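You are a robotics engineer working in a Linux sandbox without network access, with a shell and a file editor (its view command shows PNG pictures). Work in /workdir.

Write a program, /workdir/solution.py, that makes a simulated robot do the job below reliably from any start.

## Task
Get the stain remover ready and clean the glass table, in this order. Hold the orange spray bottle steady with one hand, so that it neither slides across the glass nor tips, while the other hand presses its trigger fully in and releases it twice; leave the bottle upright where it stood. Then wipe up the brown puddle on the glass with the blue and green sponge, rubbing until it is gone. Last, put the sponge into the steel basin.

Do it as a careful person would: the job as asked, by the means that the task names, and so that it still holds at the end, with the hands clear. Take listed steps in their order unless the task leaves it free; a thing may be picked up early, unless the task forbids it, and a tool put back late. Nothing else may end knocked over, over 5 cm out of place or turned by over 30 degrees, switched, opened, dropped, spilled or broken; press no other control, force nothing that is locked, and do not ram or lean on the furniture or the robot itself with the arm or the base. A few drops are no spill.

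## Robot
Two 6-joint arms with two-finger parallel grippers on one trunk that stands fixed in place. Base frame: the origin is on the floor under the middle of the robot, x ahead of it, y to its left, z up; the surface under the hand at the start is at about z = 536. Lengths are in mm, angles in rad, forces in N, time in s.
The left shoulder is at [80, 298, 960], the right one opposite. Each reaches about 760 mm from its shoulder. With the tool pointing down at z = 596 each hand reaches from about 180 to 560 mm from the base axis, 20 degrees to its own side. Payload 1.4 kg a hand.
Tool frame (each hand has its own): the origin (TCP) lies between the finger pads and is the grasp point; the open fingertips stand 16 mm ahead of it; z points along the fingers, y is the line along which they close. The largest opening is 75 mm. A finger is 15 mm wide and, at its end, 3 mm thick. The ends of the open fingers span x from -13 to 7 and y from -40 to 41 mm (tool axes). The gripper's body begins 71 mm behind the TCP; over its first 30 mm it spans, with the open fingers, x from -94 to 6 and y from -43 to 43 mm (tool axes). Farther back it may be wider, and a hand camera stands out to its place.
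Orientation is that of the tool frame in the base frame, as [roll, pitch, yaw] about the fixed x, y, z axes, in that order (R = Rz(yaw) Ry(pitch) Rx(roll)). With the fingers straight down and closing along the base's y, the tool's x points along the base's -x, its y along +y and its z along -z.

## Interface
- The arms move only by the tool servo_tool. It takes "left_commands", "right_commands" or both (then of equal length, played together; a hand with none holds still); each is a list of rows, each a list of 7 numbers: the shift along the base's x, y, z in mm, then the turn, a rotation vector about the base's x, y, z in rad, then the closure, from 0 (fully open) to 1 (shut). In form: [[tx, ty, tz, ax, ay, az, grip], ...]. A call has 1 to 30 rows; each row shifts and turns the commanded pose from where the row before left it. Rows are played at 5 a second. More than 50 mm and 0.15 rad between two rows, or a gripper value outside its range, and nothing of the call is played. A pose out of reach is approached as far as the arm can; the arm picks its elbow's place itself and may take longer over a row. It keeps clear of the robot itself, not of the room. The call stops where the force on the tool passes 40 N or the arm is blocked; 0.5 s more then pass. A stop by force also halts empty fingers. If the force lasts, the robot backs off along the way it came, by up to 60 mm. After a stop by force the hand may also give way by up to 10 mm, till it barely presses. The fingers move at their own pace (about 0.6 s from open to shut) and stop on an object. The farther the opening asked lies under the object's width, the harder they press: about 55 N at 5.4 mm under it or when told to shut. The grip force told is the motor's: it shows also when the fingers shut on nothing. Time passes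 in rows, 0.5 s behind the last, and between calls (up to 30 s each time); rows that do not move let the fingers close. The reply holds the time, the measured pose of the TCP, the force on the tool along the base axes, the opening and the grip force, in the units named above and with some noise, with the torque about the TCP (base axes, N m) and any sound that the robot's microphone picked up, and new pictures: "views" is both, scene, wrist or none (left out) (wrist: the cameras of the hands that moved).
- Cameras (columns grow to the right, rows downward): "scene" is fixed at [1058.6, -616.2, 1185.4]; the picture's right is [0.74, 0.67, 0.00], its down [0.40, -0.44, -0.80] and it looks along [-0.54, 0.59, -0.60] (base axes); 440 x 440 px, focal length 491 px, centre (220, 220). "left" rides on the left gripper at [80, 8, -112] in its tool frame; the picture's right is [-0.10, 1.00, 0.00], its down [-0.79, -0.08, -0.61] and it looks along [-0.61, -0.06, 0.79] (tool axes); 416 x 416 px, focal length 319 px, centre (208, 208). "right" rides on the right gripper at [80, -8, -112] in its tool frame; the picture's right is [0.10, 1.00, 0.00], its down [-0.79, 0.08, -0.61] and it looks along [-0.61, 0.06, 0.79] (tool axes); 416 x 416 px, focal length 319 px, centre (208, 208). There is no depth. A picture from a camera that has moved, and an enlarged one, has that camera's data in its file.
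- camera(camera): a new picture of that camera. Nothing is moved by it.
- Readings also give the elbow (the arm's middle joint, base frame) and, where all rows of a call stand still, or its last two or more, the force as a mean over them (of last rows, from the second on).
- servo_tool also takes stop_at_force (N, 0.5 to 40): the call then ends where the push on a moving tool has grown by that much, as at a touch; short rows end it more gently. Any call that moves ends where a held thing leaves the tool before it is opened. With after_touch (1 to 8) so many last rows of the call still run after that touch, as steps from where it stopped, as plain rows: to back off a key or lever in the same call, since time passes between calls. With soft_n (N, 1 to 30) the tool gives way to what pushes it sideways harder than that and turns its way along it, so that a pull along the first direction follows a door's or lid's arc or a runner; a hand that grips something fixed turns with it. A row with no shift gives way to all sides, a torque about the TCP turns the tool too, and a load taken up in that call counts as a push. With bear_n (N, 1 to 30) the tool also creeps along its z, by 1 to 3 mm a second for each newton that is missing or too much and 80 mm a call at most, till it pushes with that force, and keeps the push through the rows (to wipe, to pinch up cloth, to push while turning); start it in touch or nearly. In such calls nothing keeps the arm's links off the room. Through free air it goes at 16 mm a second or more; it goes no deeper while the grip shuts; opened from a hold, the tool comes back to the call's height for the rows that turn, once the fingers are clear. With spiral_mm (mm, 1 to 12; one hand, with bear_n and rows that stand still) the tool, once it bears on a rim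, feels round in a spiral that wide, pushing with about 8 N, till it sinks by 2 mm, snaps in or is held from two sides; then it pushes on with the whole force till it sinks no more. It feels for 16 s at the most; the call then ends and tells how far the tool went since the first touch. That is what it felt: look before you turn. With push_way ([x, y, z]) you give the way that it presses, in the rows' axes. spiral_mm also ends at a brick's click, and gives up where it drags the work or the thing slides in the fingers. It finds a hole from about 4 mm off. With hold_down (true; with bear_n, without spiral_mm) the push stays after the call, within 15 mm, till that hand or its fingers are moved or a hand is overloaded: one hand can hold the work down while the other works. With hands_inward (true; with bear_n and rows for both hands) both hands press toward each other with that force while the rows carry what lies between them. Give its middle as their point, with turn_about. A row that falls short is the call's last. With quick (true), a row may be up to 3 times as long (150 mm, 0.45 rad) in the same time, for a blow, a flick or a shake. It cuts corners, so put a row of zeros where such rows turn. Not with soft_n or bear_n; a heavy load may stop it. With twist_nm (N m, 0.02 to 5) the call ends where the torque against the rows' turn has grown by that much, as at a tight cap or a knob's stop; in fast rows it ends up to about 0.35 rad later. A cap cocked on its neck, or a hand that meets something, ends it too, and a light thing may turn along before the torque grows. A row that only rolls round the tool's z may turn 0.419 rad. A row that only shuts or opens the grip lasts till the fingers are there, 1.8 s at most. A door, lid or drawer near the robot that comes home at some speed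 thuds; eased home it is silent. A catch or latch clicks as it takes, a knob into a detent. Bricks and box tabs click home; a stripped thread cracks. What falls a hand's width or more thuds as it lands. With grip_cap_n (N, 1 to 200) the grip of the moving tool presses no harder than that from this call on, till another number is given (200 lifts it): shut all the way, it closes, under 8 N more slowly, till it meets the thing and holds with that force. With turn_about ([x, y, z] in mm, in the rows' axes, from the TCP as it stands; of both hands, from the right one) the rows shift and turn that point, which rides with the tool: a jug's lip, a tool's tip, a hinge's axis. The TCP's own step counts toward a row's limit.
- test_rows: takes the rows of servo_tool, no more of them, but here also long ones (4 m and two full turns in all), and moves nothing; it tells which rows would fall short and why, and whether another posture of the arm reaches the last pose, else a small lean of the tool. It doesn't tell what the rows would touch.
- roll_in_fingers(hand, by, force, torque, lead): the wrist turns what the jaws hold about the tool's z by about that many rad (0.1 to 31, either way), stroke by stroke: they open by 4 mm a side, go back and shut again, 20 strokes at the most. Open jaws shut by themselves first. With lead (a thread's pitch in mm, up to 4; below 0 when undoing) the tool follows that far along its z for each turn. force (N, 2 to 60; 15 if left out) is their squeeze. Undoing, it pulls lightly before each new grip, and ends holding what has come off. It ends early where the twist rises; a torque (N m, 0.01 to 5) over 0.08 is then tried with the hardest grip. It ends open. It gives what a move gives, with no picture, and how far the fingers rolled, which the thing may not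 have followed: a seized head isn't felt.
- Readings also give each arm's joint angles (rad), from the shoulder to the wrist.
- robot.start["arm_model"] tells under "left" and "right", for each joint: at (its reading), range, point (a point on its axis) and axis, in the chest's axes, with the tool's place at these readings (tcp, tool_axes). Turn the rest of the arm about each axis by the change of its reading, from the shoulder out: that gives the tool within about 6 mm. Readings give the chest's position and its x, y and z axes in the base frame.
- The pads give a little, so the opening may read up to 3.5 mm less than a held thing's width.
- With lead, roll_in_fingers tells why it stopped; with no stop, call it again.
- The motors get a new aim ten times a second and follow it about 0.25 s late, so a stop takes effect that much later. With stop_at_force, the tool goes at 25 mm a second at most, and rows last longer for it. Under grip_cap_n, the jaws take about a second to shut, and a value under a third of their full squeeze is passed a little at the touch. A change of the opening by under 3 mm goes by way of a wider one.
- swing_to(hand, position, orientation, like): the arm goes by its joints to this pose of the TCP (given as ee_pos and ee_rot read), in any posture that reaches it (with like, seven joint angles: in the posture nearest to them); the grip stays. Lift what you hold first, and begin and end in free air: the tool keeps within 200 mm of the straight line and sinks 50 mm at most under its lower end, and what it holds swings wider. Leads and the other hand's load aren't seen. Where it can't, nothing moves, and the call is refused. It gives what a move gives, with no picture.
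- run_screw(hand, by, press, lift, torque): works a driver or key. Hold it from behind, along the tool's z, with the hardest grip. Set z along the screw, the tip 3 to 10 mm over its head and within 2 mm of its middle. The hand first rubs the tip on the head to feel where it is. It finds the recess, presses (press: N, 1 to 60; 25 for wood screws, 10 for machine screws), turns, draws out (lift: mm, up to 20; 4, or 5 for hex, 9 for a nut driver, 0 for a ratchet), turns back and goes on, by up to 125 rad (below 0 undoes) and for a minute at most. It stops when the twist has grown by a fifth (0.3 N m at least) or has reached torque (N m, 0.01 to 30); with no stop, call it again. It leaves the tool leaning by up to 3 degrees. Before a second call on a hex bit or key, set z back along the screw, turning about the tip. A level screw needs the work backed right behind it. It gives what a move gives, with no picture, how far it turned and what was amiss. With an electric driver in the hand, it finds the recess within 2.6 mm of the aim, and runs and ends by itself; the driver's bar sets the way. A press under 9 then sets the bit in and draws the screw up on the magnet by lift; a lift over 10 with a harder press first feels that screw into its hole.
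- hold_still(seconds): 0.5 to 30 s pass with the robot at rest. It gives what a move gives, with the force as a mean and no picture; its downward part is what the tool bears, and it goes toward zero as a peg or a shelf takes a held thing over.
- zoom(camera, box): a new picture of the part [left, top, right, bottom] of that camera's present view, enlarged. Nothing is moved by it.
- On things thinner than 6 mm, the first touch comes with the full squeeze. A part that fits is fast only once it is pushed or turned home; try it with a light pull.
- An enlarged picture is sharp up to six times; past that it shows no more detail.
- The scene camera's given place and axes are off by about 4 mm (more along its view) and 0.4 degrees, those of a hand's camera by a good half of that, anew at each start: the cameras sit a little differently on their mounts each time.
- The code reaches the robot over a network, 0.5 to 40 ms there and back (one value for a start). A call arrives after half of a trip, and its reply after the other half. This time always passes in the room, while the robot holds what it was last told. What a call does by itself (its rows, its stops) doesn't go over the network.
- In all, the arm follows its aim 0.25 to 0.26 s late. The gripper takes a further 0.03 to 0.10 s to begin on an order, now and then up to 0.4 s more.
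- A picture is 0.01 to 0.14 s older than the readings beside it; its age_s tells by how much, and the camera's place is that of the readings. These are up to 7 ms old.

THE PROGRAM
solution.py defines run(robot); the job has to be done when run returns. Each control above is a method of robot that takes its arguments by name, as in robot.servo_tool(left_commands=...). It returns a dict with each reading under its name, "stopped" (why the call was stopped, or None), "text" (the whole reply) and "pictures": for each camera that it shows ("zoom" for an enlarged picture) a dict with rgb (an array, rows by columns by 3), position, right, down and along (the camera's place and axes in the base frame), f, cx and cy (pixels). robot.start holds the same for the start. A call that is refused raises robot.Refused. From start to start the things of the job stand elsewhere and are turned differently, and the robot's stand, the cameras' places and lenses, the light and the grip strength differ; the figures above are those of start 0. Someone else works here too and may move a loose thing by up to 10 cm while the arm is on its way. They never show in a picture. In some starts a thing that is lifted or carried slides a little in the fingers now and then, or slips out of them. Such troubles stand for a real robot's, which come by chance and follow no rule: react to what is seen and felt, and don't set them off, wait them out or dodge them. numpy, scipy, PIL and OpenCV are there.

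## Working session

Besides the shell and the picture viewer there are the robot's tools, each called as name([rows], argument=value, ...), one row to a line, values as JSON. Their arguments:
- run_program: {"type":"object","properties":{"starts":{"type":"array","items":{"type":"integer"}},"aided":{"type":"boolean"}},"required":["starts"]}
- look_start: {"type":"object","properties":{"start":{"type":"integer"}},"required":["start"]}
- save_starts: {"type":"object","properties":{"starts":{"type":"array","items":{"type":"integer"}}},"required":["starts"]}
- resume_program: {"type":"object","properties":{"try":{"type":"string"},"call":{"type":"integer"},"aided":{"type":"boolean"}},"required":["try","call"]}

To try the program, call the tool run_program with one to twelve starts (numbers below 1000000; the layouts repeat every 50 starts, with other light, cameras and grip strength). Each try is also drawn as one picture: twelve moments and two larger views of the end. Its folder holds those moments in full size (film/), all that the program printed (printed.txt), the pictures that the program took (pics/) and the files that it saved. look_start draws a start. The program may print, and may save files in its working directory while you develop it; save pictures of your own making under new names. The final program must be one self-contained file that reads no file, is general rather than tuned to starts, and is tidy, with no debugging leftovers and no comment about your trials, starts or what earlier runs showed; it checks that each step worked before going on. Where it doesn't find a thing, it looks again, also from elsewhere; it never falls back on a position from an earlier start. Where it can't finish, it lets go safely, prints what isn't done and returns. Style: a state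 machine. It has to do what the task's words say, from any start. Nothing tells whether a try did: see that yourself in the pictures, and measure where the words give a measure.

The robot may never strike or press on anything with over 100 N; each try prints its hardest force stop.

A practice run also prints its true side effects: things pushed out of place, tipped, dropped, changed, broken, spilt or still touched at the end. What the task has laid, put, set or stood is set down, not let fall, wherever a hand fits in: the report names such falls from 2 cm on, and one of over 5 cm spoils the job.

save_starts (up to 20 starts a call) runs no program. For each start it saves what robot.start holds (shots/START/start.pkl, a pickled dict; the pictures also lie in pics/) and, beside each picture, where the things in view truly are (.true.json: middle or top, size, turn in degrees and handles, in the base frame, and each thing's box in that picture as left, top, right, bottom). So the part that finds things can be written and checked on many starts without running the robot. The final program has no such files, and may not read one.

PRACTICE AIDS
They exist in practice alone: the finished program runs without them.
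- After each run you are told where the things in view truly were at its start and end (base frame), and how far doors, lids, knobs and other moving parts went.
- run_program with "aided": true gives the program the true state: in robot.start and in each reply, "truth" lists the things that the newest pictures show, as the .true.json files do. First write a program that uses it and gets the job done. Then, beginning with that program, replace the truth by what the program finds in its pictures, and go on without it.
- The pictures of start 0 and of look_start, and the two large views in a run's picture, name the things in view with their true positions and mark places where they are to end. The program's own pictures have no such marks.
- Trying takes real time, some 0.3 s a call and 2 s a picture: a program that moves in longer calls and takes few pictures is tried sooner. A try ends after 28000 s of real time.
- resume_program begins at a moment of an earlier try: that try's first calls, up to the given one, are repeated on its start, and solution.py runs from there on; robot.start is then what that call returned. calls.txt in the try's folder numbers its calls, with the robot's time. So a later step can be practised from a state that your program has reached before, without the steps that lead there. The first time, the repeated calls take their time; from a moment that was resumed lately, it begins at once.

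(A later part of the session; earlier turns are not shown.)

```bash
cd /workdir; cat src/30_vision.py src/40_finding.py
```

```text
# --------------------------------------------------------------------------- pictures

class Camera:
    """A pinhole camera; its place has the picture's right, its down and the line of sight as axes."""

    def __init__(self, picture):
        axes = np.array([picture["right"], picture["down"], picture["along"]], float).T
        self.place = pose(axes, picture["position"])
        self.focal = picture["f"]
        self.centre = np.array([picture["cx"], picture["cy"]], float)
        self.size = np.array(np.shape(picture["rgb"])[1::-1])

    @property
    def origin(self):
        return self.place[:3, 3]

    @property
    def axes(self):
        return self.place[:3, :3].T

    def depth(self, points):
        return (np.asarray(points, float) - self.origin) @ self.axes[2]

    def project(self, points):
        local = (np.asarray(points, float) - self.origin) @ self.axes.T
        return self.centre + self.focal * local[..., :2] / np.maximum(local[..., 2:], 1.0)

    def ray(self, pixel):
        return np.append((pixel - self.centre) / self.focal, 1.0) @ self.axes

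    def on_level(self, point, height):
        """Where the line of sight through this point meets the height."""
        ray = point - self.origin
        return self.origin + ray * (height - self.origin[2]) / ray[2]

    def would_show(self, points, balls):
        pixels = self.project(points)
        return ((pixels > 12) & (pixels < self.size - 12)).all(1) & unblocked(self.origin, points, balls)


class View(Camera):
    """One picture with its camera, fixed or on a hand; `seen` is zero where something known hides the room."""

    def __init__(self, picture, fixed=False):
        super().__init__(picture)
        self.fixed = fixed
        self.colour = cv2.GaussianBlur(np.asarray(picture["rgb"], np.float32), (0, 0), 0.8)
        self.seen = np.ones(self.colour.shape[:2], np.float32)
        red, green, blue = cv2.split(self.colour)
        self.tints = {
            "orange": ramp(excess(red, green), 0.10, 0.22),
            "blue-green": ramp(excess(np.maximum(green, blue), red), 0.09, 0.20),
            "dark": 4 * ramp(-np.log(red + green + blue + 30), -7.0, -3.4),
        }

    def shows(self, points):
        return (self.sample(self.seen, self.project(points)) > 0.99) & (self.depth(points) > 20)

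    def sample(self, image, pixels):
        """The image at these pixels (any array of pairs); zero outside it."""
        flat = (np.asarray(pixels).reshape(-1, 2) - 0.5).astype(np.float32)
        count, width = len(flat), 1024
        grid = np.resize(flat, (count // width + 1, width, 2))
        values = cv2.remap(image, grid, None, cv2.INTER_LINEAR).reshape(-1, *image.shape[2:])
        return values[:count].reshape(np.shape(pixels)[:-1] + image.shape[2:])

    def hull(self, points):
        pixels = self.project(points)
        index = cv2.convexHull(pixels.astype(np.float32), returnPoints=False)[:, 0]
        return index, pixels[index]

    def paint(self, canvas, points, value):
        """Fills the points' hull on a canvas of the picture's size, or one with an even border round that."""
        border = (len(canvas) - len(self.seen)) / 2
        corners = np.clip(self.hull(points)[1] + border - 0.5, -20000, 20000)
        cv2.fillConvexPoly(canvas, np.round(corners * 16).astype(np.int32), value, cv2.LINE_8, 4)

    def hide(self, place, solids, margin):
        """Marks what these convex solids cover, and a margin (rad) around it, as not seen."""
        hidden = np.zeros(self.seen.shape, np.uint8)
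        for corners in solids:
            if self.depth(apply(place, corners)).min() > 5:
                self.paint(hidden, apply(place, corners), 1)
        self.seen[grown(hidden, margin * self.focal) > 0] = 0

    def hide_balls(self, balls):
        for *centre, radius in balls:
            depth = self.depth(centre)
            if depth > radius + 5:
                pixel = np.round(self.project(centre)).astype(int)
                cv2.circle(self.seen, tuple(map(int, pixel)), int(self.focal * (radius + 4) / depth), 0, -1)


def grown(mask, radius):
    return cv2.dilate(mask, disc(radius))


def disc(radius):
    return cv2.getStructuringElement(cv2.MORPH_ELLIPSE, (2 * int(radius) + 1,) * 2)


def excess(first, second):
    return (first - second) / (first + second + 12)


def ramp(values, low, high):
    return np.clip((values - low) / (high - low), 0, 1).astype(np.float32)


def hand_solids(opening):
    """Convex pieces of the fingers and the palm, in the tool frame."""
    levels = [(16, -5, 0, 3), (-20, -35, 2, 8), (-40, -55, 3, 17), (-58, -94, 4, 27), (-72, -94, 4, 27)]
    solids = [np.array([(x, s * (opening / 2 + y), z) for z, far, inner, outer in pair
                        for x in (far, 7) for y in (inner, outer)], float)
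              for pair in itertools.pairwise(levels) for s in (-1, 1)]
    return solids + [np.array(list(itertools.product((-94, 7), (-66, 66), (-64, -92))), float)]


# --------------------------------------------------------------------------- shapes and their fit

def ring(z, a, b, power=2.0, count=32):
    steps = np.linspace(0, 2 * np.pi, count, endpoint=False)
    cos, sin = np.cos(steps), np.sin(steps)
    return np.column_stack([a * np.sign(cos) * np.abs(cos) ** (2 / power),
                            b * np.sign(sin) * np.abs(sin) ** (2 / power), np.full(count, float(z))])


def tube(radius, low, high):
    return np.vstack([ring(low, radius, radius, count=24), ring(high, radius, radius, count=24)])


def slab(profile, half_width):
    return np.array([(x, y, z) for x, z in profile for y in (-half_width, half_width)], float)


def rounded_slab(profile, half_width, radius):
    profile = np.array(profile, float)
    edges = np.roll(profile, -1, 0) - profile
    after = np.column_stack([-edges[:, 1], edges[:, 0]]) / np.linalg.norm(edges, axis=1)[:, None]
    after *= np.sign((profile.mean(0) - profile[0]) @ after[0])
    before = np.roll(after, 1, 0)
    inward = (after + before) / (1 + (after * before).sum(1))[:, None]
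    return np.vstack([slab(profile + a * radius * inward, half_width - b * radius)
                      for a, b in ((0, 1), (0.3, 0.3), (1, 0))])


@dataclass
class Shape:
    """A thing as convex parts (tinted or not, corners), standing on its origin.

    `girths` are (half width surely inside, half width surely outside, height) and `period` is the turn after
    which it looks the same. The first `lower` parts lie behind the untinted ones when it is seen from above.
    """

    parts: list
    tint: str
    middle: tuple
    balls: np.ndarray = None
    girths: tuple = ()
    period: float = 2 * np.pi
    lower: int = 0

    @property
    def solids(self):
        return [corners for _, corners in self.parts]

    @property
    def size(self):
        return np.ptp(np.vstack(self.solids), axis=0)


def bottle_shape():
    """The spray bottle, with its nozzle toward +x."""
    body = np.vstack([ring(0, 39, 24.4, 2.6), ring(3.5, 40.8, 25.9, 2.6), ring(74, 40.8, 25.9, 2.6),
                      ring(83.5, 39.5, 23, 2.7), ring(126.5, 17.5, 16.6, 2.3), ring(136.3, 13.5, 13.5)])
    orange = [body, tube(13.5, 135, 163), tube(16.4, 161.7, 179.5), tube(11.2, 179, 195),
              slab([(44, 206), (57.5, 206), (57.5, 220.6), (44, 220.6)], 7.4),
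              slab([(30, 202), (39.4, 202), (46.6, 174.5), (39.7, 174.5)], 6.1),
              slab([(38.5, 155), (43.6, 155), (46.6, 174.5), (39.7, 174.5)], 6.1)]
    crown = [(-19.7, 188.7), (-32, 213.1), (-23.7, 220.1)]
    head = [rounded_slab(crown + [(43.5, 223.7), (43.5, 202.4), (14.2, 192.8)], 12, 2.6),
            rounded_slab([(-19.7, 188.7), (-33.8, 178.4), (-40.1, 183.6)] + crown[1:], 12, 2.6)]
    balls = [(x, 0, z, 29) for x in (-15, 15) for z in (18, 45, 72)]
    balls += [(0, 0, 102, 29), (0, 0, 135, 17), (0, 0, 168, 18), (42, 0, 165, 11), (38, 0, 190, 12),
              (-30, 0, 192, 16), (-18, 0, 208, 18), (5, 0, 208, 19), (28, 0, 211, 18), (48, 0, 213, 13)]
    return Shape([(True, part) for part in orange] + [(False, part) for part in head],
                 "orange", (0, 0, 150), np.array(balls, float),
                 girths=((18, 55, 10), (18, 55, 50), (16, 52, 80), (12, 45, 100), (8, 36, 120), (6, 30, 145)), lower=3)


def block(length, width, height):
    """The sponge, lying on a face of this length and width."""
    corner = np.linspace(0, np.pi / 2, 5)
    solid = np.array([(a * (length / 2 - 7 + radius * np.cos(t)), b * (width / 2 - 7 + radius * np.sin(t)), z)
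                      for z, radius in ((0, 6), (2, 7), (height - 2, 7), (height, 6))
                      for a in (-1, 1) for b in (-1, 1) for t in corner])
    balls = list(itertools.product(*(np.linspace(15 - size / 2, size / 2 - 15, round(size / 30)) + shift
                                     for size, shift in ((length, 0), (width, 0), (height, height / 2))), [19]))
    return Shape([(True, solid)], "blue-green", (0, 0, height / 2), np.array(balls, float),
                 girths=tuple((width / 3, 66, z) for z in (0, height / 2, height)), period=np.pi)


def fingers_shape(opening):
    """The ends of both fingers, in the tool frame."""
    levels = [(14.9, -3.1, 6, 0, 2.1), (13, -6.9, 7, 0, 2.3), (-8, -25.1, 7, 0.6, 5.8), (-28, -42, 7, 2, 12.1)]
    return Shape([(True, np.array([(x, s * (opening / 2 + y), z) for z, far, near, inner, outer in pair
                                   for x in (far, near) for y in (inner, outer)], float))
                  for pair in itertools.pairwise(levels) for s in (-1, 1)], "dark", (0, 0, 0))


BOTTLE = bottle_shape()
SPONGES = [block(94, 63.5, 32), block(94, 34, 62)]
BASIN_RADIUS, BASIN_HEIGHT, BASIN_FLOOR = 120.0, 77.0, 3.0
BASIN = Shape([(False, np.vstack([ring(0, 88, 88), ring(BASIN_HEIGHT, 125, 125)]))], "dark", (0, 0, BASIN_HEIGHT),
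              np.array([(*point, 9) for z, radius in ((BASIN_HEIGHT - 6, 116), (48, 106), (22, 94))
                        for point in ring(z, radius, radius, count=36)]))


@dataclass
class Thing:
    shape: Shape
    place: np.ndarray

    @property
    def middle(self):
        return apply(self.place, self.shape.middle)

    @property
    def balls(self):
        return placed(self.place, self.shape.balls)

    def offset(self, place):
        """How far the thing would stand out from where it is, if it stood at this place."""
        return cdist(apply(place, self.shape.balls[:, :3]), self.balls[:, :3]).min(1).max()


def silhouette(view, place, parts):
    mask = np.zeros(view.seen.shape, np.uint8)
    for _, corners in parts:
        view.paint(mask, apply(place, corners), 1)
    return mask.astype(np.float32)


def tinted_area(shape, view, place, border=0):
    """Where the shape's tint shows, with nearer parts painted over farther ones."""
    mask = np.zeros(np.add(view.seen.shape, 2 * border), np.uint8)
    for tint, corners in sorted(shape.parts, key=lambda part: -view.depth(apply(place, part[1].mean(0)))):
        view.paint(mask, apply(place, corners), int(tint))
    return mask.astype(np.float32)


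def cover(shape, view, place):
    """How well the tinted parts and the tint close to them cover each other, from 0 to 1."""
    mask = tinted_area(shape, view, place)
    grow = 2 * int(15 * view.focal / max(view.depth(place[:3, 3]), 50)) + 1
    near = cv2.dilate(mask, np.ones((grow, grow), np.uint8)) * view.seen
    tint = view.tints[shape.tint]
    whole = np.maximum(tint, mask) * near + 0.3 * mask * (1 - view.seen)
    return float((tint * mask * near).sum() / whole.sum().clip(1))


def outline(shape, view, place, spacing=4.0):
    """Points of the shape (own frame) on its visible outline, their normals in the picture, and their kind.

    The kind is 1 where the tint lies inside, -1 where it lies outside and 0 for an edge without it.
    """
    points, normals, tinted = [], [], []
    for tint, corners in shape.parts:
        index, pixels = view.hull(apply(place, corners))
        edges = np.roll(pixels, -1, 0) - pixels
        lengths = np.linalg.norm(edges, axis=1) + 1e-9
        marks = np.concatenate([[0], np.cumsum(lengths)])
        along = np.arange(spacing / 2, marks[-1], max(spacing, marks[-1] / 400))
        k = np.searchsorted(marks, along, "right") - 1
        share = ((along - marks[k]) / lengths[k])[:, None]
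        points.append(corners[index[k]] * (1 - share) + corners[np.roll(index, -1)[k]] * share)
        normals.append(np.column_stack([edges[k, 1], -edges[k, 0]]) / lengths[k, None])
        tinted.append(np.full(len(k), tint))
    points, normals, tinted = np.vstack(points), np.vstack(normals), np.concatenate(tinted)
    probes = view.project(apply(place, points))[:, None] + np.array([-4, 2.5, 5])[:, None] * normals[:, None]

    def beside(parts):
        return view.sample(silhouette(view, place, parts), probes[:, 1:])

    keep, kinds = beside(shape.parts).max(1) < 0.3, tinted.astype(int)
    lower, upper = shape.parts[:shape.lower], shape.parts[shape.lower:]
    if lower and apply(np.linalg.inv(place), view.origin)[2] > points[:, 2].max():
        over = ~tinted & (beside(lower).min(1) > 0.7) & (beside(upper).max(1) < 0.3)
        keep, kinds[over] = keep | over, -1
    keep &= view.sample(view.seen, probes).min(1) > 0.99
    return points[keep], normals[keep], kinds[keep]


def find_edges(view, tint, pixels, normals, kinds, reach):
    """How far along each normal the picture's edge lies, and how sure that is."""
    steps = np.arange(-reach - 2, reach + 2.1, 0.5)
    line = pixels[:, None] + steps[None, :, None] * normals[:, None]
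    tone, colour = view.sample(view.tints[tint], line), view.sample(view.colour, line)
    seen = view.sample(view.seen, line) > 0.99
    contrast = np.linalg.norm(colour[:, 2:-6] - colour[:, 6:-2], axis=2) / 60
    drop = np.clip(kinds[:, None] * (tone[:, :-8] - tone[:, 8:]), 0, 1) * np.sqrt(contrast)
    strength = np.where(kinds[:, None] != 0, drop, contrast) * (seen[:, :-8] & seen[:, 8:])
    strength *= np.exp(-0.5 * (steps[4:-4] / reach) ** 2)
    best = strength.max(1)
    return steps[4:-4][strength.argmax(1)], np.clip(2 * best, 0, 1) * (best > 0.08)


def fit_shape(shape, view, guess, spread, reaches=(20, 14, 10, 7, 5, 4, 3, 3)):
    """Moves the guess till the shape's outline lies on the picture's edges.

    `spread` tells how far the guess may be off: three shifts (mm) and three turns (rad).
    Gives the place and a score up to 1 for how well outline and tint were found there.
    """
    pivot = apply(guess, shape.middle)
    state = np.zeros(6)

    def moved(change):
        rotation = turn(change[3:])
        return pose(rotation, pivot + change[:3] - rotation @ pivot) @ guess

    found = 0.0
    for reach in reaches:
        place = moved(state * spread)
        points, normals, kinds = outline(shape, view, place)
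        tinted = kinds != 0
        if tinted.sum() < 15:
            return guess, 0.0
        pixels = view.project(apply(place, points))
        offsets, weights = find_edges(view, shape.tint, pixels, normals, kinds, reach)
        found = float(np.mean(((np.abs(offsets) < 2) & (weights > 0))[tinted]))
        weights = weights * np.where(tinted, 1.0, 0.7 * (reach <= 10))
        targets, scale = pixels + offsets[:, None] * normals, max(1.0, reach / 4)

        def misfit(trial):
            error = ((view.project(apply(moved(trial * spread), points)) - targets) * normals).sum(1) / scale
            return np.concatenate([0.5 * weights * error / (1 + error ** 2) ** 0.4, trial])

        state = least_squares(misfit, state, max_nfev=8).x
    place = moved(state * spread)
    return place, (found + cover(shape, view, place)) / 2 if shape.girths else found


def slide_onto(shape, view, guess, reach):
    """The guess swung about the camera, by up to `reach` pixels, onto the shape's tint."""
    border = 2 * int(reach / 2)
    mask = tinted_area(shape, view, guess, border)
    pattern = mask - 0.6 * cv2.dilate(mask, np.ones((25, 25), np.uint8)) * (1 - mask)
    image = (view.tints[shape.tint] - 0.25) * view.seen
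    halved = (cv2.resize(a, None, fx=0.5, fy=0.5, interpolation=cv2.INTER_AREA) for a in (pattern, image))
    offset = border - 2 * np.array(cv2.minMaxLoc(cv2.matchTemplate(*halved, cv2.TM_CCORR))[3])
    pixel = np.clip(view.project(apply(guess, shape.middle)), 0, view.size)
    return swung(guess, view.origin, view.ray(pixel), view.ray(pixel + offset))


# --------------------------------------------------------------------------- finding things

AREA = np.array([[150.0, -560.0], [900.0, 600.0]])


def level_grid(height, step):
    """Points over the work area, as rows along y and columns along x."""
    xs, ys = np.meshgrid(*(np.arange(low, high, step) for low, high in AREA.T))
    return np.dstack([xs, ys, np.full(xs.shape, height)])


def peaks(scores, points, count, apart):
    """The best points that lie at least so far apart, with their scores."""
    scores, points = scores.ravel().copy(), points.reshape(-1, 3)
    for _ in range(count):
        best = scores.argmax()
        yield points[best], float(scores[best])
        scores[np.linalg.norm(points - points[best], axis=1) < apart] = -np.inf


def likely_spots(shape, view):
    """Places on the table where a patch of the shape's tint and size stands out."""
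    grid = level_grid(TABLE_Z, 8.0)
    sideways = np.cross(grid - view.origin, UP)
    sideways /= np.linalg.norm(sideways, axis=2, keepdims=True) + 1e-9

    def tint(marks):
        points = np.stack([grid + side * sideways + height * UP for side, height in marks])
        return view.sample(view.tints[shape.tint] * view.seen, view.project(points)).mean(0)

    inside = [(side * near, height) for near, _, height in shape.girths for side in (-1, 0, 1)]
    outside = [(side * far, height) for _, far, height in shape.girths for side in (-1, 1)]
    return [spot for spot, score in peaks(tint(inside) - tint(outside), grid, 3, 70) if score > 0.25]


def fit_on_table(shape, view, spot):
    """The shape as it best stands near the spot, and how well it fits there."""
    def stood(place, yaw):
        return standing(*view.on_level(apply(place, shape.middle), TABLE_Z + shape.middle[2])[:2], yaw)

    reach = 35 * view.focal / view.depth(spot)
    guesses = sorted((stood(slide_onto(shape, view, standing(*spot[:2], yaw), reach), yaw)
                      for yaw in np.arange(0, shape.period, np.pi / 8)), key=lambda guess: -cover(shape, view, guess))
    spread = np.array([12, 12, 4, 0.005, 0.005, 0.3] if view.fixed else [12, 12, 11, 0.07, 0.07, 0.3])
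    fits = [fit_shape(shape, view, guess, spread, (14, 10, 7, 5, 4, 3)) for guess in guesses[:len(guesses) // 3 + 1]]
    place, score = max(fits, key=last)
    return Thing(shape, stood(place, heading(place)) if view.fixed else levelled(place, view.origin)), score


def find_rim(view):
    """The basin, and how well the part of its rim that is in view shows."""
    step = 2.0
    grid = level_grid(TABLE_Z + BASIN_HEIGHT, step)
    image = np.log(view.sample(view.colour.mean(2), view.project(grid)) + 12)
    seen = cv2.erode(view.shows(grid).astype(np.float32), disc(2))
    slope = (cv2.Sobel(image, cv2.CV_32F, 1, 0) + 1j * cv2.Sobel(image, cv2.CV_32F, 0, 1)) / 8
    edges = seen * slope ** 2 / (np.abs(slope) ** 2 + 0.012 ** 2)
    span = np.arange(-BASIN_RADIUS - 12, BASIN_RADIUS + 12.1, step)
    offsets = span[None, :] + 1j * span[:, None]
    band = np.exp(-0.5 * ((np.abs(offsets) - BASIN_RADIUS) / 2.5) ** 2)
    radial = band * np.exp(2j * np.angle(offsets))

    def along_rim(values, weights):
        return cv2.filter2D(values.astype(np.float32), -1, (weights / band.sum()).astype(np.float32),
                            borderType=cv2.BORDER_CONSTANT)

    scores = along_rim(edges.real, radial.real) + along_rim(edges.imag, radial.imag)
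    middle, score = next(peaks(scores / np.maximum(along_rim(seen, band), 0.5), grid, 1, 0))
    return Thing(BASIN, standing(*middle[:2], 0)), score


def shows_sponge_in(basin, view):
    """Whether a good part of the sponge shows within the basin's rim."""
    inside = np.zeros(view.seen.shape, np.uint8)
    view.paint(inside, apply(basin.place, ring(BASIN_HEIGHT, BASIN_RADIUS - 10, BASIN_RADIUS - 10)), 1)
    pixel = view.depth(basin.place[:3, 3]) / view.focal
    return ((view.tints["blue-green"] > 0.8) * view.seen * inside).sum() * pixel ** 2 > 1200


class Stains:
    """A map of the table's level, put together from several views: what has been seen, and how brown it is."""

    CELL, FAINT, STRONG = 2.0, 0.2, 0.36
    GRID = level_grid(TABLE_Z, CELL)

    def __init__(self):
        self.seen = np.zeros(self.GRID.shape[:2], bool)
        self.tone = np.zeros(self.seen.shape)

    def add(self, view):
        rays = self.GRID - view.origin
        seen = self.widened(view.shows(self.GRID) & (-rays[..., 2] > 0.4 * np.linalg.norm(rays, axis=2)), -2)
        red, _, blue = cv2.split(view.sample(view.colour, view.project(self.GRID)))
        tone = cv2.GaussianBlur(np.log((red + 8) / (blue + 8)), (0, 0), 0.7)
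        glass = seen & (np.abs(tone) < 0.25)
        if glass.any():
            fresh = seen & ~self.widened(self.seen, -6)
            self.tone[fresh] = np.maximum(self.tone, tone - np.median(tone[glass]))[fresh]
            self.seen |= seen

    def widened(self, cells, by):
        change = cv2.dilate if by > 0 else cv2.erode
        return change(cells.astype(np.uint8), disc(abs(by) / self.CELL)) > 0

    def patches(self, cells, least_area):
        count, labels, stats, _ = cv2.connectedComponentsWithStats(cells.astype(np.uint8))
        return [labels == k for k in range(1, count) if stats[k, cv2.CC_STAT_AREA] * self.CELL ** 2 >= least_area]

    def puddle(self):
        """The thickest compact brown patch with clean glass around it (or None), and whether it is a whole puddle."""
        def thickness(patch):
            return cv2.distanceTransform(patch.astype(np.uint8), cv2.DIST_L2, 3).max() * self.CELL

        def stands_alone(patch):
            around = self.tone[self.widened(patch, 24) & ~self.widened(patch, 8) & self.seen]
            return np.ptp(self.GRID[patch], axis=0).max() < 180 and (around > 0.15).sum() < 0.15 * around.size

        def is_whole(patch):
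            return thickness(patch) > 25 and self.seen[self.widened(patch, 4) & ~patch].mean() > 0.85

        filled = self.widened(self.widened(self.tone > self.STRONG, 4), -4)
        patch = max(filter(stands_alone, self.patches(filled, 200)), key=thickness, default=None)
        return patch, patch is not None and is_whole(patch)

    def remains(self, region):
        """The points of the clearly brown patches that lie mostly in the region."""
        patches = [patch for patch in self.patches((self.tone > self.FAINT) & self.widened(region, 70), 8)
                   if region[patch].mean() > 0.6 and self.tone[patch].max() > self.STRONG]
        return self.GRID[np.any([np.zeros_like(region), *patches], axis=0)]
```

```bash
cd /workdir; cat src/50_motion.py src/60_grasps.py
```

```text
# --------------------------------------------------------------------------- moving

class Setback(Exception):
    """A step did not work out; it may be tried again."""


@dataclass
class Load:
    """What a hand holds, and the tool's pose in that thing's frame."""

    shape: Shape
    grasp: np.ndarray

    @property
    def balls(self):
        return placed(np.linalg.inv(self.grasp), self.shape.balls)


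class Hand:
    """Drives one arm and its camera.

    The joints stick, so each is aimed past its goal by its slack. The tool lies off its reading by `twist` and
    `shift`, as the camera last measured them; all poses given to a hand or told by it have that error taken out.
    """

    FINEST_STEP = np.array([1.2, 1.2, 2.0, 2.5, 3.0, 6.0]) / 1000

    def __init__(self, rig, name):
        self.rig, self.name = rig, name
        self.arm = Arm(rig.robot.start, name)
        self.command, self.closure = self.reported, 0.0
        self.twist, self.shift = np.eye(3), np.zeros(3)
        self.load, self.tried = None, []
        self.camera = Camera(rig.robot.start["pictures"][name])
        self.mount = np.linalg.inv(self.reported) @ self.camera.place
        self.mount_errors = [(np.zeros(3), 0.01)]

    @property
    def reported(self):
        reading = self.rig.reading
        return pose(Rotation.from_euler("xyz", reading[self.name + "_ee_rot"]).as_matrix(),
                    reading[self.name + "_ee_pos"])

    @property
    def tool(self):
        return self.truly(self.reported)

    @property
    def q(self):
        return self.arm.solve(self.reported)[0]

    @property
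    def opening(self):
        return self.rig.reading[self.name + "_opening"]

    @property
    def squeeze(self):
        return self.rig.reading[self.name + "_grip_force"]

    @property
    def cargo(self):
        return None if self.load is None else self.load.balls

    def holds(self):
        """Whether the fingers press on the load. They may ease off it for a moment, so a no is read again."""
        for _ in range(4):
            if self.squeeze > 2 and self.opening > held_width(self.load.shape) - 6:
                return True
            self.rig.call("hold_still", seconds=0.5)
        return False

    def balls(self, q=None):
        """Balls over the arm as it truly lies when it reads these joint angles, or its present ones."""
        tool = self.tool if q is None else self.truly(self.arm.tool(q))
        return self.arm.balls(self.arm.solve(tool)[0], self.opening, self.cargo)

    def truly(self, read):
        return pose(self.twist @ read[:3, :3], read[:3, 3] + self.shift)

    def as_read(self, tool):
        return pose(self.twist.T @ tool[:3, :3], tool[:3, 3] - self.shift)

    def room(self, tool):
        return self.arm.solve(self.as_read(tool))[1]

    def rows(self, aims, closures):
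        """The robot's arguments for going on from the commanded pose through these poses."""
        rows = [[*(aim - begin)[:3, 3], *turn_between(begin, aim), closure]
                for begin, aim, closure in zip([self.command, *aims], aims, closures)]
        return {self.name + "_commands": np.round(rows, 6).tolist()}

    def play(self, aims, closures, retries=25, **options):
        """Commands these tool poses, as the robot reads them, one a row.

        The robot also stops for a held thing that has only eased off a pad for a moment; the move then goes on.
        Where it stops or falls short, it takes up its commanded pose anew from where the arm is.
        """
        steps = []
        for begin, aim, closure in zip([self.command, *aims], aims, closures):
            count = int(max(distance(begin, aim) / 48, angle(begin, aim) / 0.145)) + 1
            steps += [(between(begin, aim, k / count), closure) for k in range(1, count + 1)]
        for first in range(0, len(steps), 30):
            part = steps[first:first + 30]
            reply = self.rig.call("servo_tool", **self.rows(*zip(*part)), **options)
            stop, (aim, self.closure) = reply["stopped"], part[-1]
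            self.command = self.reported if stop or "out of reach" in reply["text"] else aim
            eased = re.search(r"row (\d+).*left the tool", stop or "")
            if eased and retries and (self.load is None or self.holds()):
                self.play(*zip(*steps[first + int(eased[1]) - 1:]), retries - 1, **options)
                return
            if stop or distance(self.command, aim) > 20:
                raise Setback(f"the {self.name} arm {stop or 'fell short'}")

    def follow(self, path, closures=None, touching=False, lead=1.0, **options):
        """Takes the arm through these joint angles, one set a row, each aimed `lead` times its slack ahead.

        In free air, where the joints come to rest tells what the robot truly holds as its commanded pose.
        """
        goal, way, aims = self.q, np.zeros(6), []
        for q in path:
            moves = np.abs(q - goal) > self.FINEST_STEP
            goal, way, slack = np.where(moves, q, goal), np.where(moves, np.sign(q - goal), way), self.arm.slack(q)
            aims.append(np.clip(goal + lead * way * slack, self.arm.low, self.arm.high))
        self.play([self.arm.tool(aim) for aim in aims], closures or [self.closure] * len(aims), **options)
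        if not touching:
            held = self.q + np.where(way != 0, way * slack, np.clip(aims[-1] - self.q, -slack, slack))
            self.command = between(self.command, self.arm.tool(held), 0.3)

    def joints_for(self, tool):
        q = self.arm.nearest(self.as_read(tool))
        if q is None:
            raise Setback(f"the {self.name} arm does not reach there")
        return q

    def glide(self, goal, step=10.0, tolerance=None, touching=False):
        """Moves in a straight line and, with a tolerance (mm), corrects till it is there."""
        begin = self.tool
        count = int(max(distance(begin, goal) / step, angle(begin, goal) / 0.1)) + 1
        path = [self.joints_for(between(begin, goal, k / count)) for k in range(1, count + 1)]
        self.follow(path, touching=touching)
        aim = self.arm.tool(path[-1])
        for attempt in range(6 if tolerance else 0):
            if max(distance(self.reported, aim), 60 * angle(self.reported, aim)) < tolerance + 0.35 * attempt:
                break
            self.follow(path[-1:], lead=0.9)

    def withdraw(self, offset):
        """Moves straight by the offset, or by as much of it as the arm reaches."""
        for share in (1.0, 0.7, 0.4):
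            if self.arm.nearest(shifted(self.reported, share * offset)) is not None:
                self.glide(shifted(self.tool, share * offset))
                return

    def can_follow(self, path):
        """Whether the robot, which keeps clear of itself, takes the arm along these joint angles."""
        aims = [self.arm.tool(q) for q in path[::-(len(path) // 30 + 1)][::-1]]
        return "short" not in self.rig.call("test_rows", **self.rows(aims, [self.closure] * len(aims)))["text"]

    def can_enter(self, tool):
        """Whether the arm can come onto this tool pose along its fingers."""
        path = [self.arm.nearest(self.as_read(backed(tool, back))) for back in (40, 20, 0)]
        return all(q is not None for q in path) and self.can_follow(path)

    def route(self, goal, obstacles):
        """Joint angles in small steps that lead to the goal past the obstacles, or None."""
        try:
            end = self.joints_for(goal)
        except Setback:
            return None
        paths = plan_routes(self.arm, self.q, end, lambda q: clearances(self.balls(q), obstacles))
        return next(filter(self.can_follow, itertools.islice(paths, 6)), None)

    def travel_to_first(self, goals, obstacles):
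        """Moves to the first of these goals that has a route clear of the obstacles and the other arm, and gives it."""
        obstacles = np.vstack([obstacles, self.rig.other(self).balls()])
        for goal in goals[:15]:
            path = self.route(goal, obstacles)
            if path:
                self.follow(path[1:-3:2] + path[-3:])
                return goal
        raise Setback(f"the {self.name} arm has no free route")

    def travel(self, goal, obstacles):
        self.travel_to_first([goal], obstacles)

    def rest(self):
        """Aims each joint where it is, so that its friction holds it either way."""
        self.play([self.reported], [self.closure])

    def set_jaws(self, opening, force=None):
        options, rows = ({}, 3) if force is None else ({"grip_cap_n": force}, 7)
        self.play([self.command] * rows, [closure_for(opening)] * rows, **options)

    def check_mount(self, picture):
        """Notes how far the open fingers show from where the camera's stated place puts them."""
        view, tool = View(picture), self.reported
        view.seen[int(view.project(apply(tool, (7, 0, -22)))[1]):] = 0
        spread = np.array([3, 3, 3, 0.001, 0.001, 0.001])
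        place, found = fit_shape(fingers_shape(self.opening), view, tool, spread, (10, 6, 4, 3))
        self.mount_errors.append((apply(np.linalg.inv(tool), place[:3, 3]), found ** 4))

    def eye_at(self, tool):
        errors, weights = zip(*self.mount_errors)
        return tool @ shifted(self.mount, -np.average(errors, 0, weights))

    def look(self):
        picture = self.rig.picture("camera", camera=self.name)
        if self.opening > OPEN - 3 and len(self.mount_errors) < 6:
            self.check_mount(picture)
        view = View(picture)
        view.place = self.eye_at(self.tool)
        view.hide(self.tool, hand_solids(self.opening), 0.02)
        view.hide_balls(self.rig.other(self).balls())
        if self.load:
            view.hide(self.tool @ np.linalg.inv(self.load.grasp), self.load.shape.solids, 0.04)
        return view

    def facing(self, tool, point, share):
        """The tool pose turned by this share of what brings the point into the free middle of the hand's picture."""
        eye = self.eye_at(tool)
        return swung(tool, eye[:3, 3], eye[:3, :3] @ (0, -0.18, 1), point - eye[:3, 3], share)

    def recognise(self, shape, guess, view=None, roughly=True):
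        """The place at which the hand sees a thing, of which it has a rough or a close guess."""
        view = view or self.look()
        if roughly:
            place, score = max((fit_shape(shape, view, start, np.array([12, 12, 12, 0.06, 0.06, 0.08]))
                                for start in (guess, slide_onto(shape, view, guess, 70))), key=last)
        else:
            place, score = fit_shape(shape, view, guess, np.array([3, 3, 3, 0.02, 0.02, 0.02]), (12, 8, 5, 4, 3, 3))
        if score < (0.6 if roughly else 0.45):
            raise Setback(f"the {self.name} hand does not see the {shape.tint} thing where it was")
        return place

    def settle(self, shape, seen, grasp, leeway):
        """Corrects the hand till it is within the leeway (mm along its axes) of its grasp on the thing it sees."""
        for share in (0.5, 0.65, 0.8, 1.0, 1.3):
            miss = apply(np.linalg.inv(seen @ grasp), self.tool[:3, 3])
            if (np.abs(miss) < share * np.array(leeway)).all():
                return seen
            self.glide(seen @ grasp, 8, tolerance=1.0)
            seen = self.recognise(shape, seen, roughly=False)
        raise Setback(f"the {self.name} hand stays {np.linalg.norm(miss):.0f} mm off its grasp")

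    def correct(self, seen, place):
        """Takes the hand to lie so that a thing which shows at `seen` is at `place`."""
        tool = place @ np.linalg.inv(seen) @ self.tool
        self.twist, self.shift = tool[:3, :3] @ self.reported[:3, :3].T, tool[:3, 3] - self.reported[:3, 3]

    def level_on(self, seen):
        """Corrects the hand's lean and height by a thing that stands on the table, and gives the thing's place."""
        place = levelled(seen, self.tool[:3, 3])
        self.correct(seen, place)
        return place


def closure_for(opening):
    return float(np.clip(1 - opening / OPEN, 0, 1))


class Rig:
    """The robot with its newest readings."""

    def __init__(self, robot):
        self.robot = robot
        self.reading = dict(robot.start)
        self.camera = Camera(robot.start["pictures"]["scene"])
        self.left, self.right = Hand(self, "left"), Hand(self, "right")
        self.hands = (self.left, self.right)

    def other(self, hand):
        return self.right if hand is self.left else self.left

    def call(self, control, **arguments):
        try:
            reply = getattr(self.robot, control)(**arguments)
        except self.robot.Refused as refusal:
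            raise Setback(f"{control} was refused: {refusal}") from refusal
        self.reading.update(reply)
        return reply

    def picture(self, control, **arguments):
        return next(iter(self.call(control, **arguments)["pictures"].values()))

    def look(self, around=None, radius=0.0):
        """The scene camera's view, or its part within the radius of a point, without what the arms hide."""
        if around is None:
            picture = self.picture("camera", camera="scene")
        else:
            half = np.clip(radius * self.camera.focal / self.camera.depth(around), 30, self.camera.size.min() / 2)
            middle = np.clip(self.camera.project(around), half, self.camera.size - half)
            picture = self.picture("zoom", camera="scene", box=[*(middle - half).tolist(), *(middle + half).tolist()])
        view = View(picture, fixed=True)
        for hand in self.hands:
            view.hide_balls(hand.balls() + [0, 0, 0, 6])
        return view


# --------------------------------------------------------------------------- grasps on the bottle

HEAD_WIDTH = 24.0
TRIGGER_PIVOT, TRIGGER_TURN = np.array([34.5, 0, 203]), np.radians(20)
TRIGGER_FACE = np.array([(12.1 - drop / 6.5, y, -28.5 - drop) for drop in (0, 6.5, 13, 19.5) for y in (-6, 0, 6)])
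HOLD_STANDOFF, PINCH_STANDOFF = 50.0, 45.0
HOLD_LEEWAY, PINCH_LEEWAY = (4.0, 2.0, 4.0), (2.6, 2.6, 2.6)
LEAST_MARGIN, AMPLE_MARGIN = 2.0, 7.5


@dataclass
class Grasp:
    """A tool pose in a thing's own frame, and how good it is (higher is better)."""

    tool: np.ndarray
    merit: float


@dataclass
class Pinch(Grasp):
    """A grasp round trigger and neck: its way toward the trigger, and its widths before and after the press."""

    across: np.ndarray
    released: float
    pressed: float


def head_holds():
    """Holds across the spray head, from above, from behind or from the front."""
    for degrees, flip, ahead in itertools.product(range(-90, 91, 10), (1, -1), (-22, -14, -6, 5, 17, 28, 37)):
        if flip * degrees <= 10:
            pitch = np.radians(degrees)
            z = np.sin(pitch) * X - np.cos(pitch) * UP
            x = flip * (np.cos(pitch) * X + np.sin(pitch) * UP)
            spot = np.array([ahead, 0, 209 + ahead / 8]) - 5 * z
            yield Grasp(pose(tool_axes(z, x), spot), -abs(flip * degrees + 15) / 50 - abs(ahead + degrees / 10) / 15)


def pad_margin(points):
    """How far these points (tool frame) lie inside the outline of a finger's face."""
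    x, z = points[..., 0], points[..., 2]
    return np.minimum(np.minimum(16 - z, 7 - x), (x + 5 + 0.83 * (16 - z)) / 1.3)


@functools.cache
def finger_face():
    """Points (tool frame) on the face and along the outer edges of the finger on the +y side, when it is shut."""
    def inner(z):
        return np.interp(z, (-40, -20, 16), (3, 2, 0))

    def outer(z):
        return np.interp(z, (-40, -20, 16), (17, 8, 3))

    face = [(x, inner(z), z) for z in range(16, -57, -6) for x in (*range(7, z - 21, -8), z - 21)]
    return np.array(face + [(x, outer(z), z) for z in range(16, -39, -6) for x in (7, z - 21)])


@functools.cache
def bottle_walls():
    """The planes that bound shoulder, nozzle, head and tail, which a pinch must not touch."""
    body, nozzle, head, tail = (BOTTLE.solids[k] for k in (0, 4, -2, -1))
    return [np.unique(ConvexHull(solid).equations.round(2), axis=0)
            for solid in (body[body[:, 2] > 100], nozzle, head, tail)]


def pinch_axes(camera, slope, swing, roll):
    """The axes of a hand that comes from the bottle's left, and the way from its rear finger to its front one."""
    turned = Rotation.from_euler("yxz", [-roll, slope, -swing], degrees=True).as_matrix()
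    return turned @ tool_axes(-Y, camera * UP), turned @ X


@functools.cache
def seat_pinch(camera, slope, swing, roll):
    """Where fingers that lie so cover trigger and neck and have the most room to the rest; None if there is little."""
    axes, across = pinch_axes(camera, slope, swing, roll)
    spots = np.array([height * UP - depth * axes[:, 2] for height in range(141, 169, 2) for depth in range(-10, 13, 2)])
    back = -across * (1, 1, 0) / np.hypot(*across[:2])
    neck = np.array([back * (16.4 if z > 161 else 13.5) + z * UP for z in range(142, 180, 4)])

    def touch(points, way, middle=slice(None)):
        margins = pad_margin((points - spots[:, None]) @ axes)
        covered = margins >= np.minimum(-3, margins.max(1, keepdims=True))
        return margins[:, middle].max(1), np.where(covered, (points - spots[:, None]) @ way, -np.inf).max(1)

    def room(middle, opening):
        points = middle + np.vstack([finger_face() * (1, s, 1) + s * opening / 2 * Y for s in (-1, 1)]) @ axes.T
        return min((points @ wall[:, :3].T + wall[:, 3]).max(1).min() for wall in bottle_walls())

    ridge = TRIGGER_FACE[:, 1] == 0
    on_neck, rears = touch(neck, -across)
    on_trigger, fronts = touch(TRIGGER_PIVOT + TRIGGER_FACE, across, ridge)
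    on_pressed, presseds = touch(TRIGGER_PIVOT + TRIGGER_FACE @ turn(TRIGGER_TURN * Y).T, across, ridge)
    covers = np.minimum(np.min([on_neck - 1, on_trigger, 0.8 * on_pressed], 0), AMPLE_MARGIN)
    best, pinch = LEAST_MARGIN, None
    for margin, spot, rear, front, pressed in zip(covers, spots, rears, fronts, presseds):
        for reach, opening in ((pressed, pressed + rear), (front, front + rear), (front, OPEN)):
            if margin > best:
                margin = min(margin, room(spot + (reach - rear) / 2 * across, opening))
        if margin > best:
            merit = -45 / margin - abs(roll) / 12 - (swing / 15) ** 2 - abs(slope) / 30
            best, pinch = margin, Pinch(pose(axes, spot + (front - rear) / 2 * across), merit,
                                        across, front + rear, pressed + rear)
    return pinch


def trigger_pinches(hand, bottle):
    """Pinches from either side that the hand may reach, with one finger before the trigger and one behind the neck."""
    swings, rolls = range(-21, 36, 7), range(-20, 21, 10)
    camera_above = itertools.product([1], range(-16, 57, 8), swings, rolls)
    camera_below = itertools.product([-1], range(-16, 21, 4), swings, rolls)
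    for lie, mirror in itertools.product([*camera_above, *camera_below], (np.eye(3), np.diag([1, -1, 1]))):
        axes = mirror @ pinch_axes(*lie)[0] @ mirror
        pinch = hand.room(bottle @ pose(axes, (14, 0, 157))) > -0.05 and seat_pinch(*lie)
        if pinch:
            yield replace(pinch, tool=pose(axes, mirror @ pinch.tool[:3, 3]), across=mirror @ pinch.across)


@dataclass
class Option:
    """A grasp that a hand can take: its score, and the balls over the arm as it truly lies and as it reads."""

    grasp: Grasp
    score: float
    balls: np.ndarray
    read: np.ndarray


def reachable(hand, grasps, place, standoff, opening, obstacles, least_room=0.04, least_gap=12):
    """The options among these grasps on a thing at this place, best first."""
    options = []
    for grasp in grasps:
        tool = place @ grasp.tool
        room = hand.room(tool)
        if room > least_room and (outer_room := hand.room(backed(tool, standoff))) > -0.15:
            q = hand.arm.solve(tool)[0]
            balls = hand.arm.balls(q, opening)
            swept = np.vstack([balls[4:], balls[4:] - [*standoff * tool[:3, 2], 0]])
            gap = min(clearances(swept, obstacles).min(), gaps(balls[:4], obstacles).min())
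            if gap > least_gap:
                crossing = max(0.0, q[0] - 0.8)
                repeats = sum(distance(tool, old) < 30 and angle(tool, old) < 0.25 for old in hand.tried)
                ease = 14 * min(room, 0.3) + 6 * min(outer_room, 0.05) - 30 / min(gap, 35)
                options.append(Option(grasp, grasp.merit + ease - 8 * crossing - 4 * repeats, balls,
                                      placed(hand.as_read(tool) @ np.linalg.inv(tool), balls)))
    return sorted(options, key=lambda option: -option.score)


def viewpoints(hand, thing, tool):
    """Tool poses before this one from which the hand's camera sees the whole thing, and best at a slant."""
    centre = raised(thing.place, thing.shape.size[2] / 2)[:3, 3]
    asides = itertools.product((-1, 0, 1), (-1, 0, 1), (0, 1))
    for back, share, aside in itertools.product((170, 130, 100, 75, 50), (1, 0.7, 0.35, 0), asides):
        spot = hand.facing(shifted(backed(tool, back), 45 * np.array(aside)), centre, share)
        sight = centre - hand.eye_at(spot)[:3, 3]
        steep = np.hypot(*sight[:2]) < 0.35 * abs(sight[2])
        yield Grasp(spot, 4 * share - abs(back - 130) / 25 - 2.5 * np.linalg.norm(aside) - 4 * steep)


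def pinches_beside(presser, bottle, obstacles):
    return reachable(presser, trigger_pinches(presser, bottle), bottle, PINCH_STANDOFF, OPEN, obstacles, 0.015, 5)


def teamed(hold, pinches):
    """The pinches that keep clear of the holding arm, each with the pair's score.

    The robot keeps its arms apart by their readings, so they need room as they read, too.
    """
    spaced = ((pinch, gaps(hold.balls, pinch.balls).min(), gaps(hold.read, pinch.read).min()) for pinch in pinches)
    return [(pinch.grasp, hold.score + pinch.score - 45 / min(gap, 22) - max(0, 4 - read_gap) / 3)
            for pinch, gap, read_gap in spaced if gap > 4]


def plan_pumping(holder, presser, bottle, obstacles):
    """The ways in which these hands can share the work: (hold, pinch, score)."""
    holds = reachable(holder, head_holds(), bottle, HOLD_STANDOFF, HEAD_WIDTH, obstacles, 0.015)
    pinches = pinches_beside(presser, bottle, obstacles) if holds else []
    return [(hold, pinch, score) for hold in holds for pinch, score in teamed(hold, pinches)]
```

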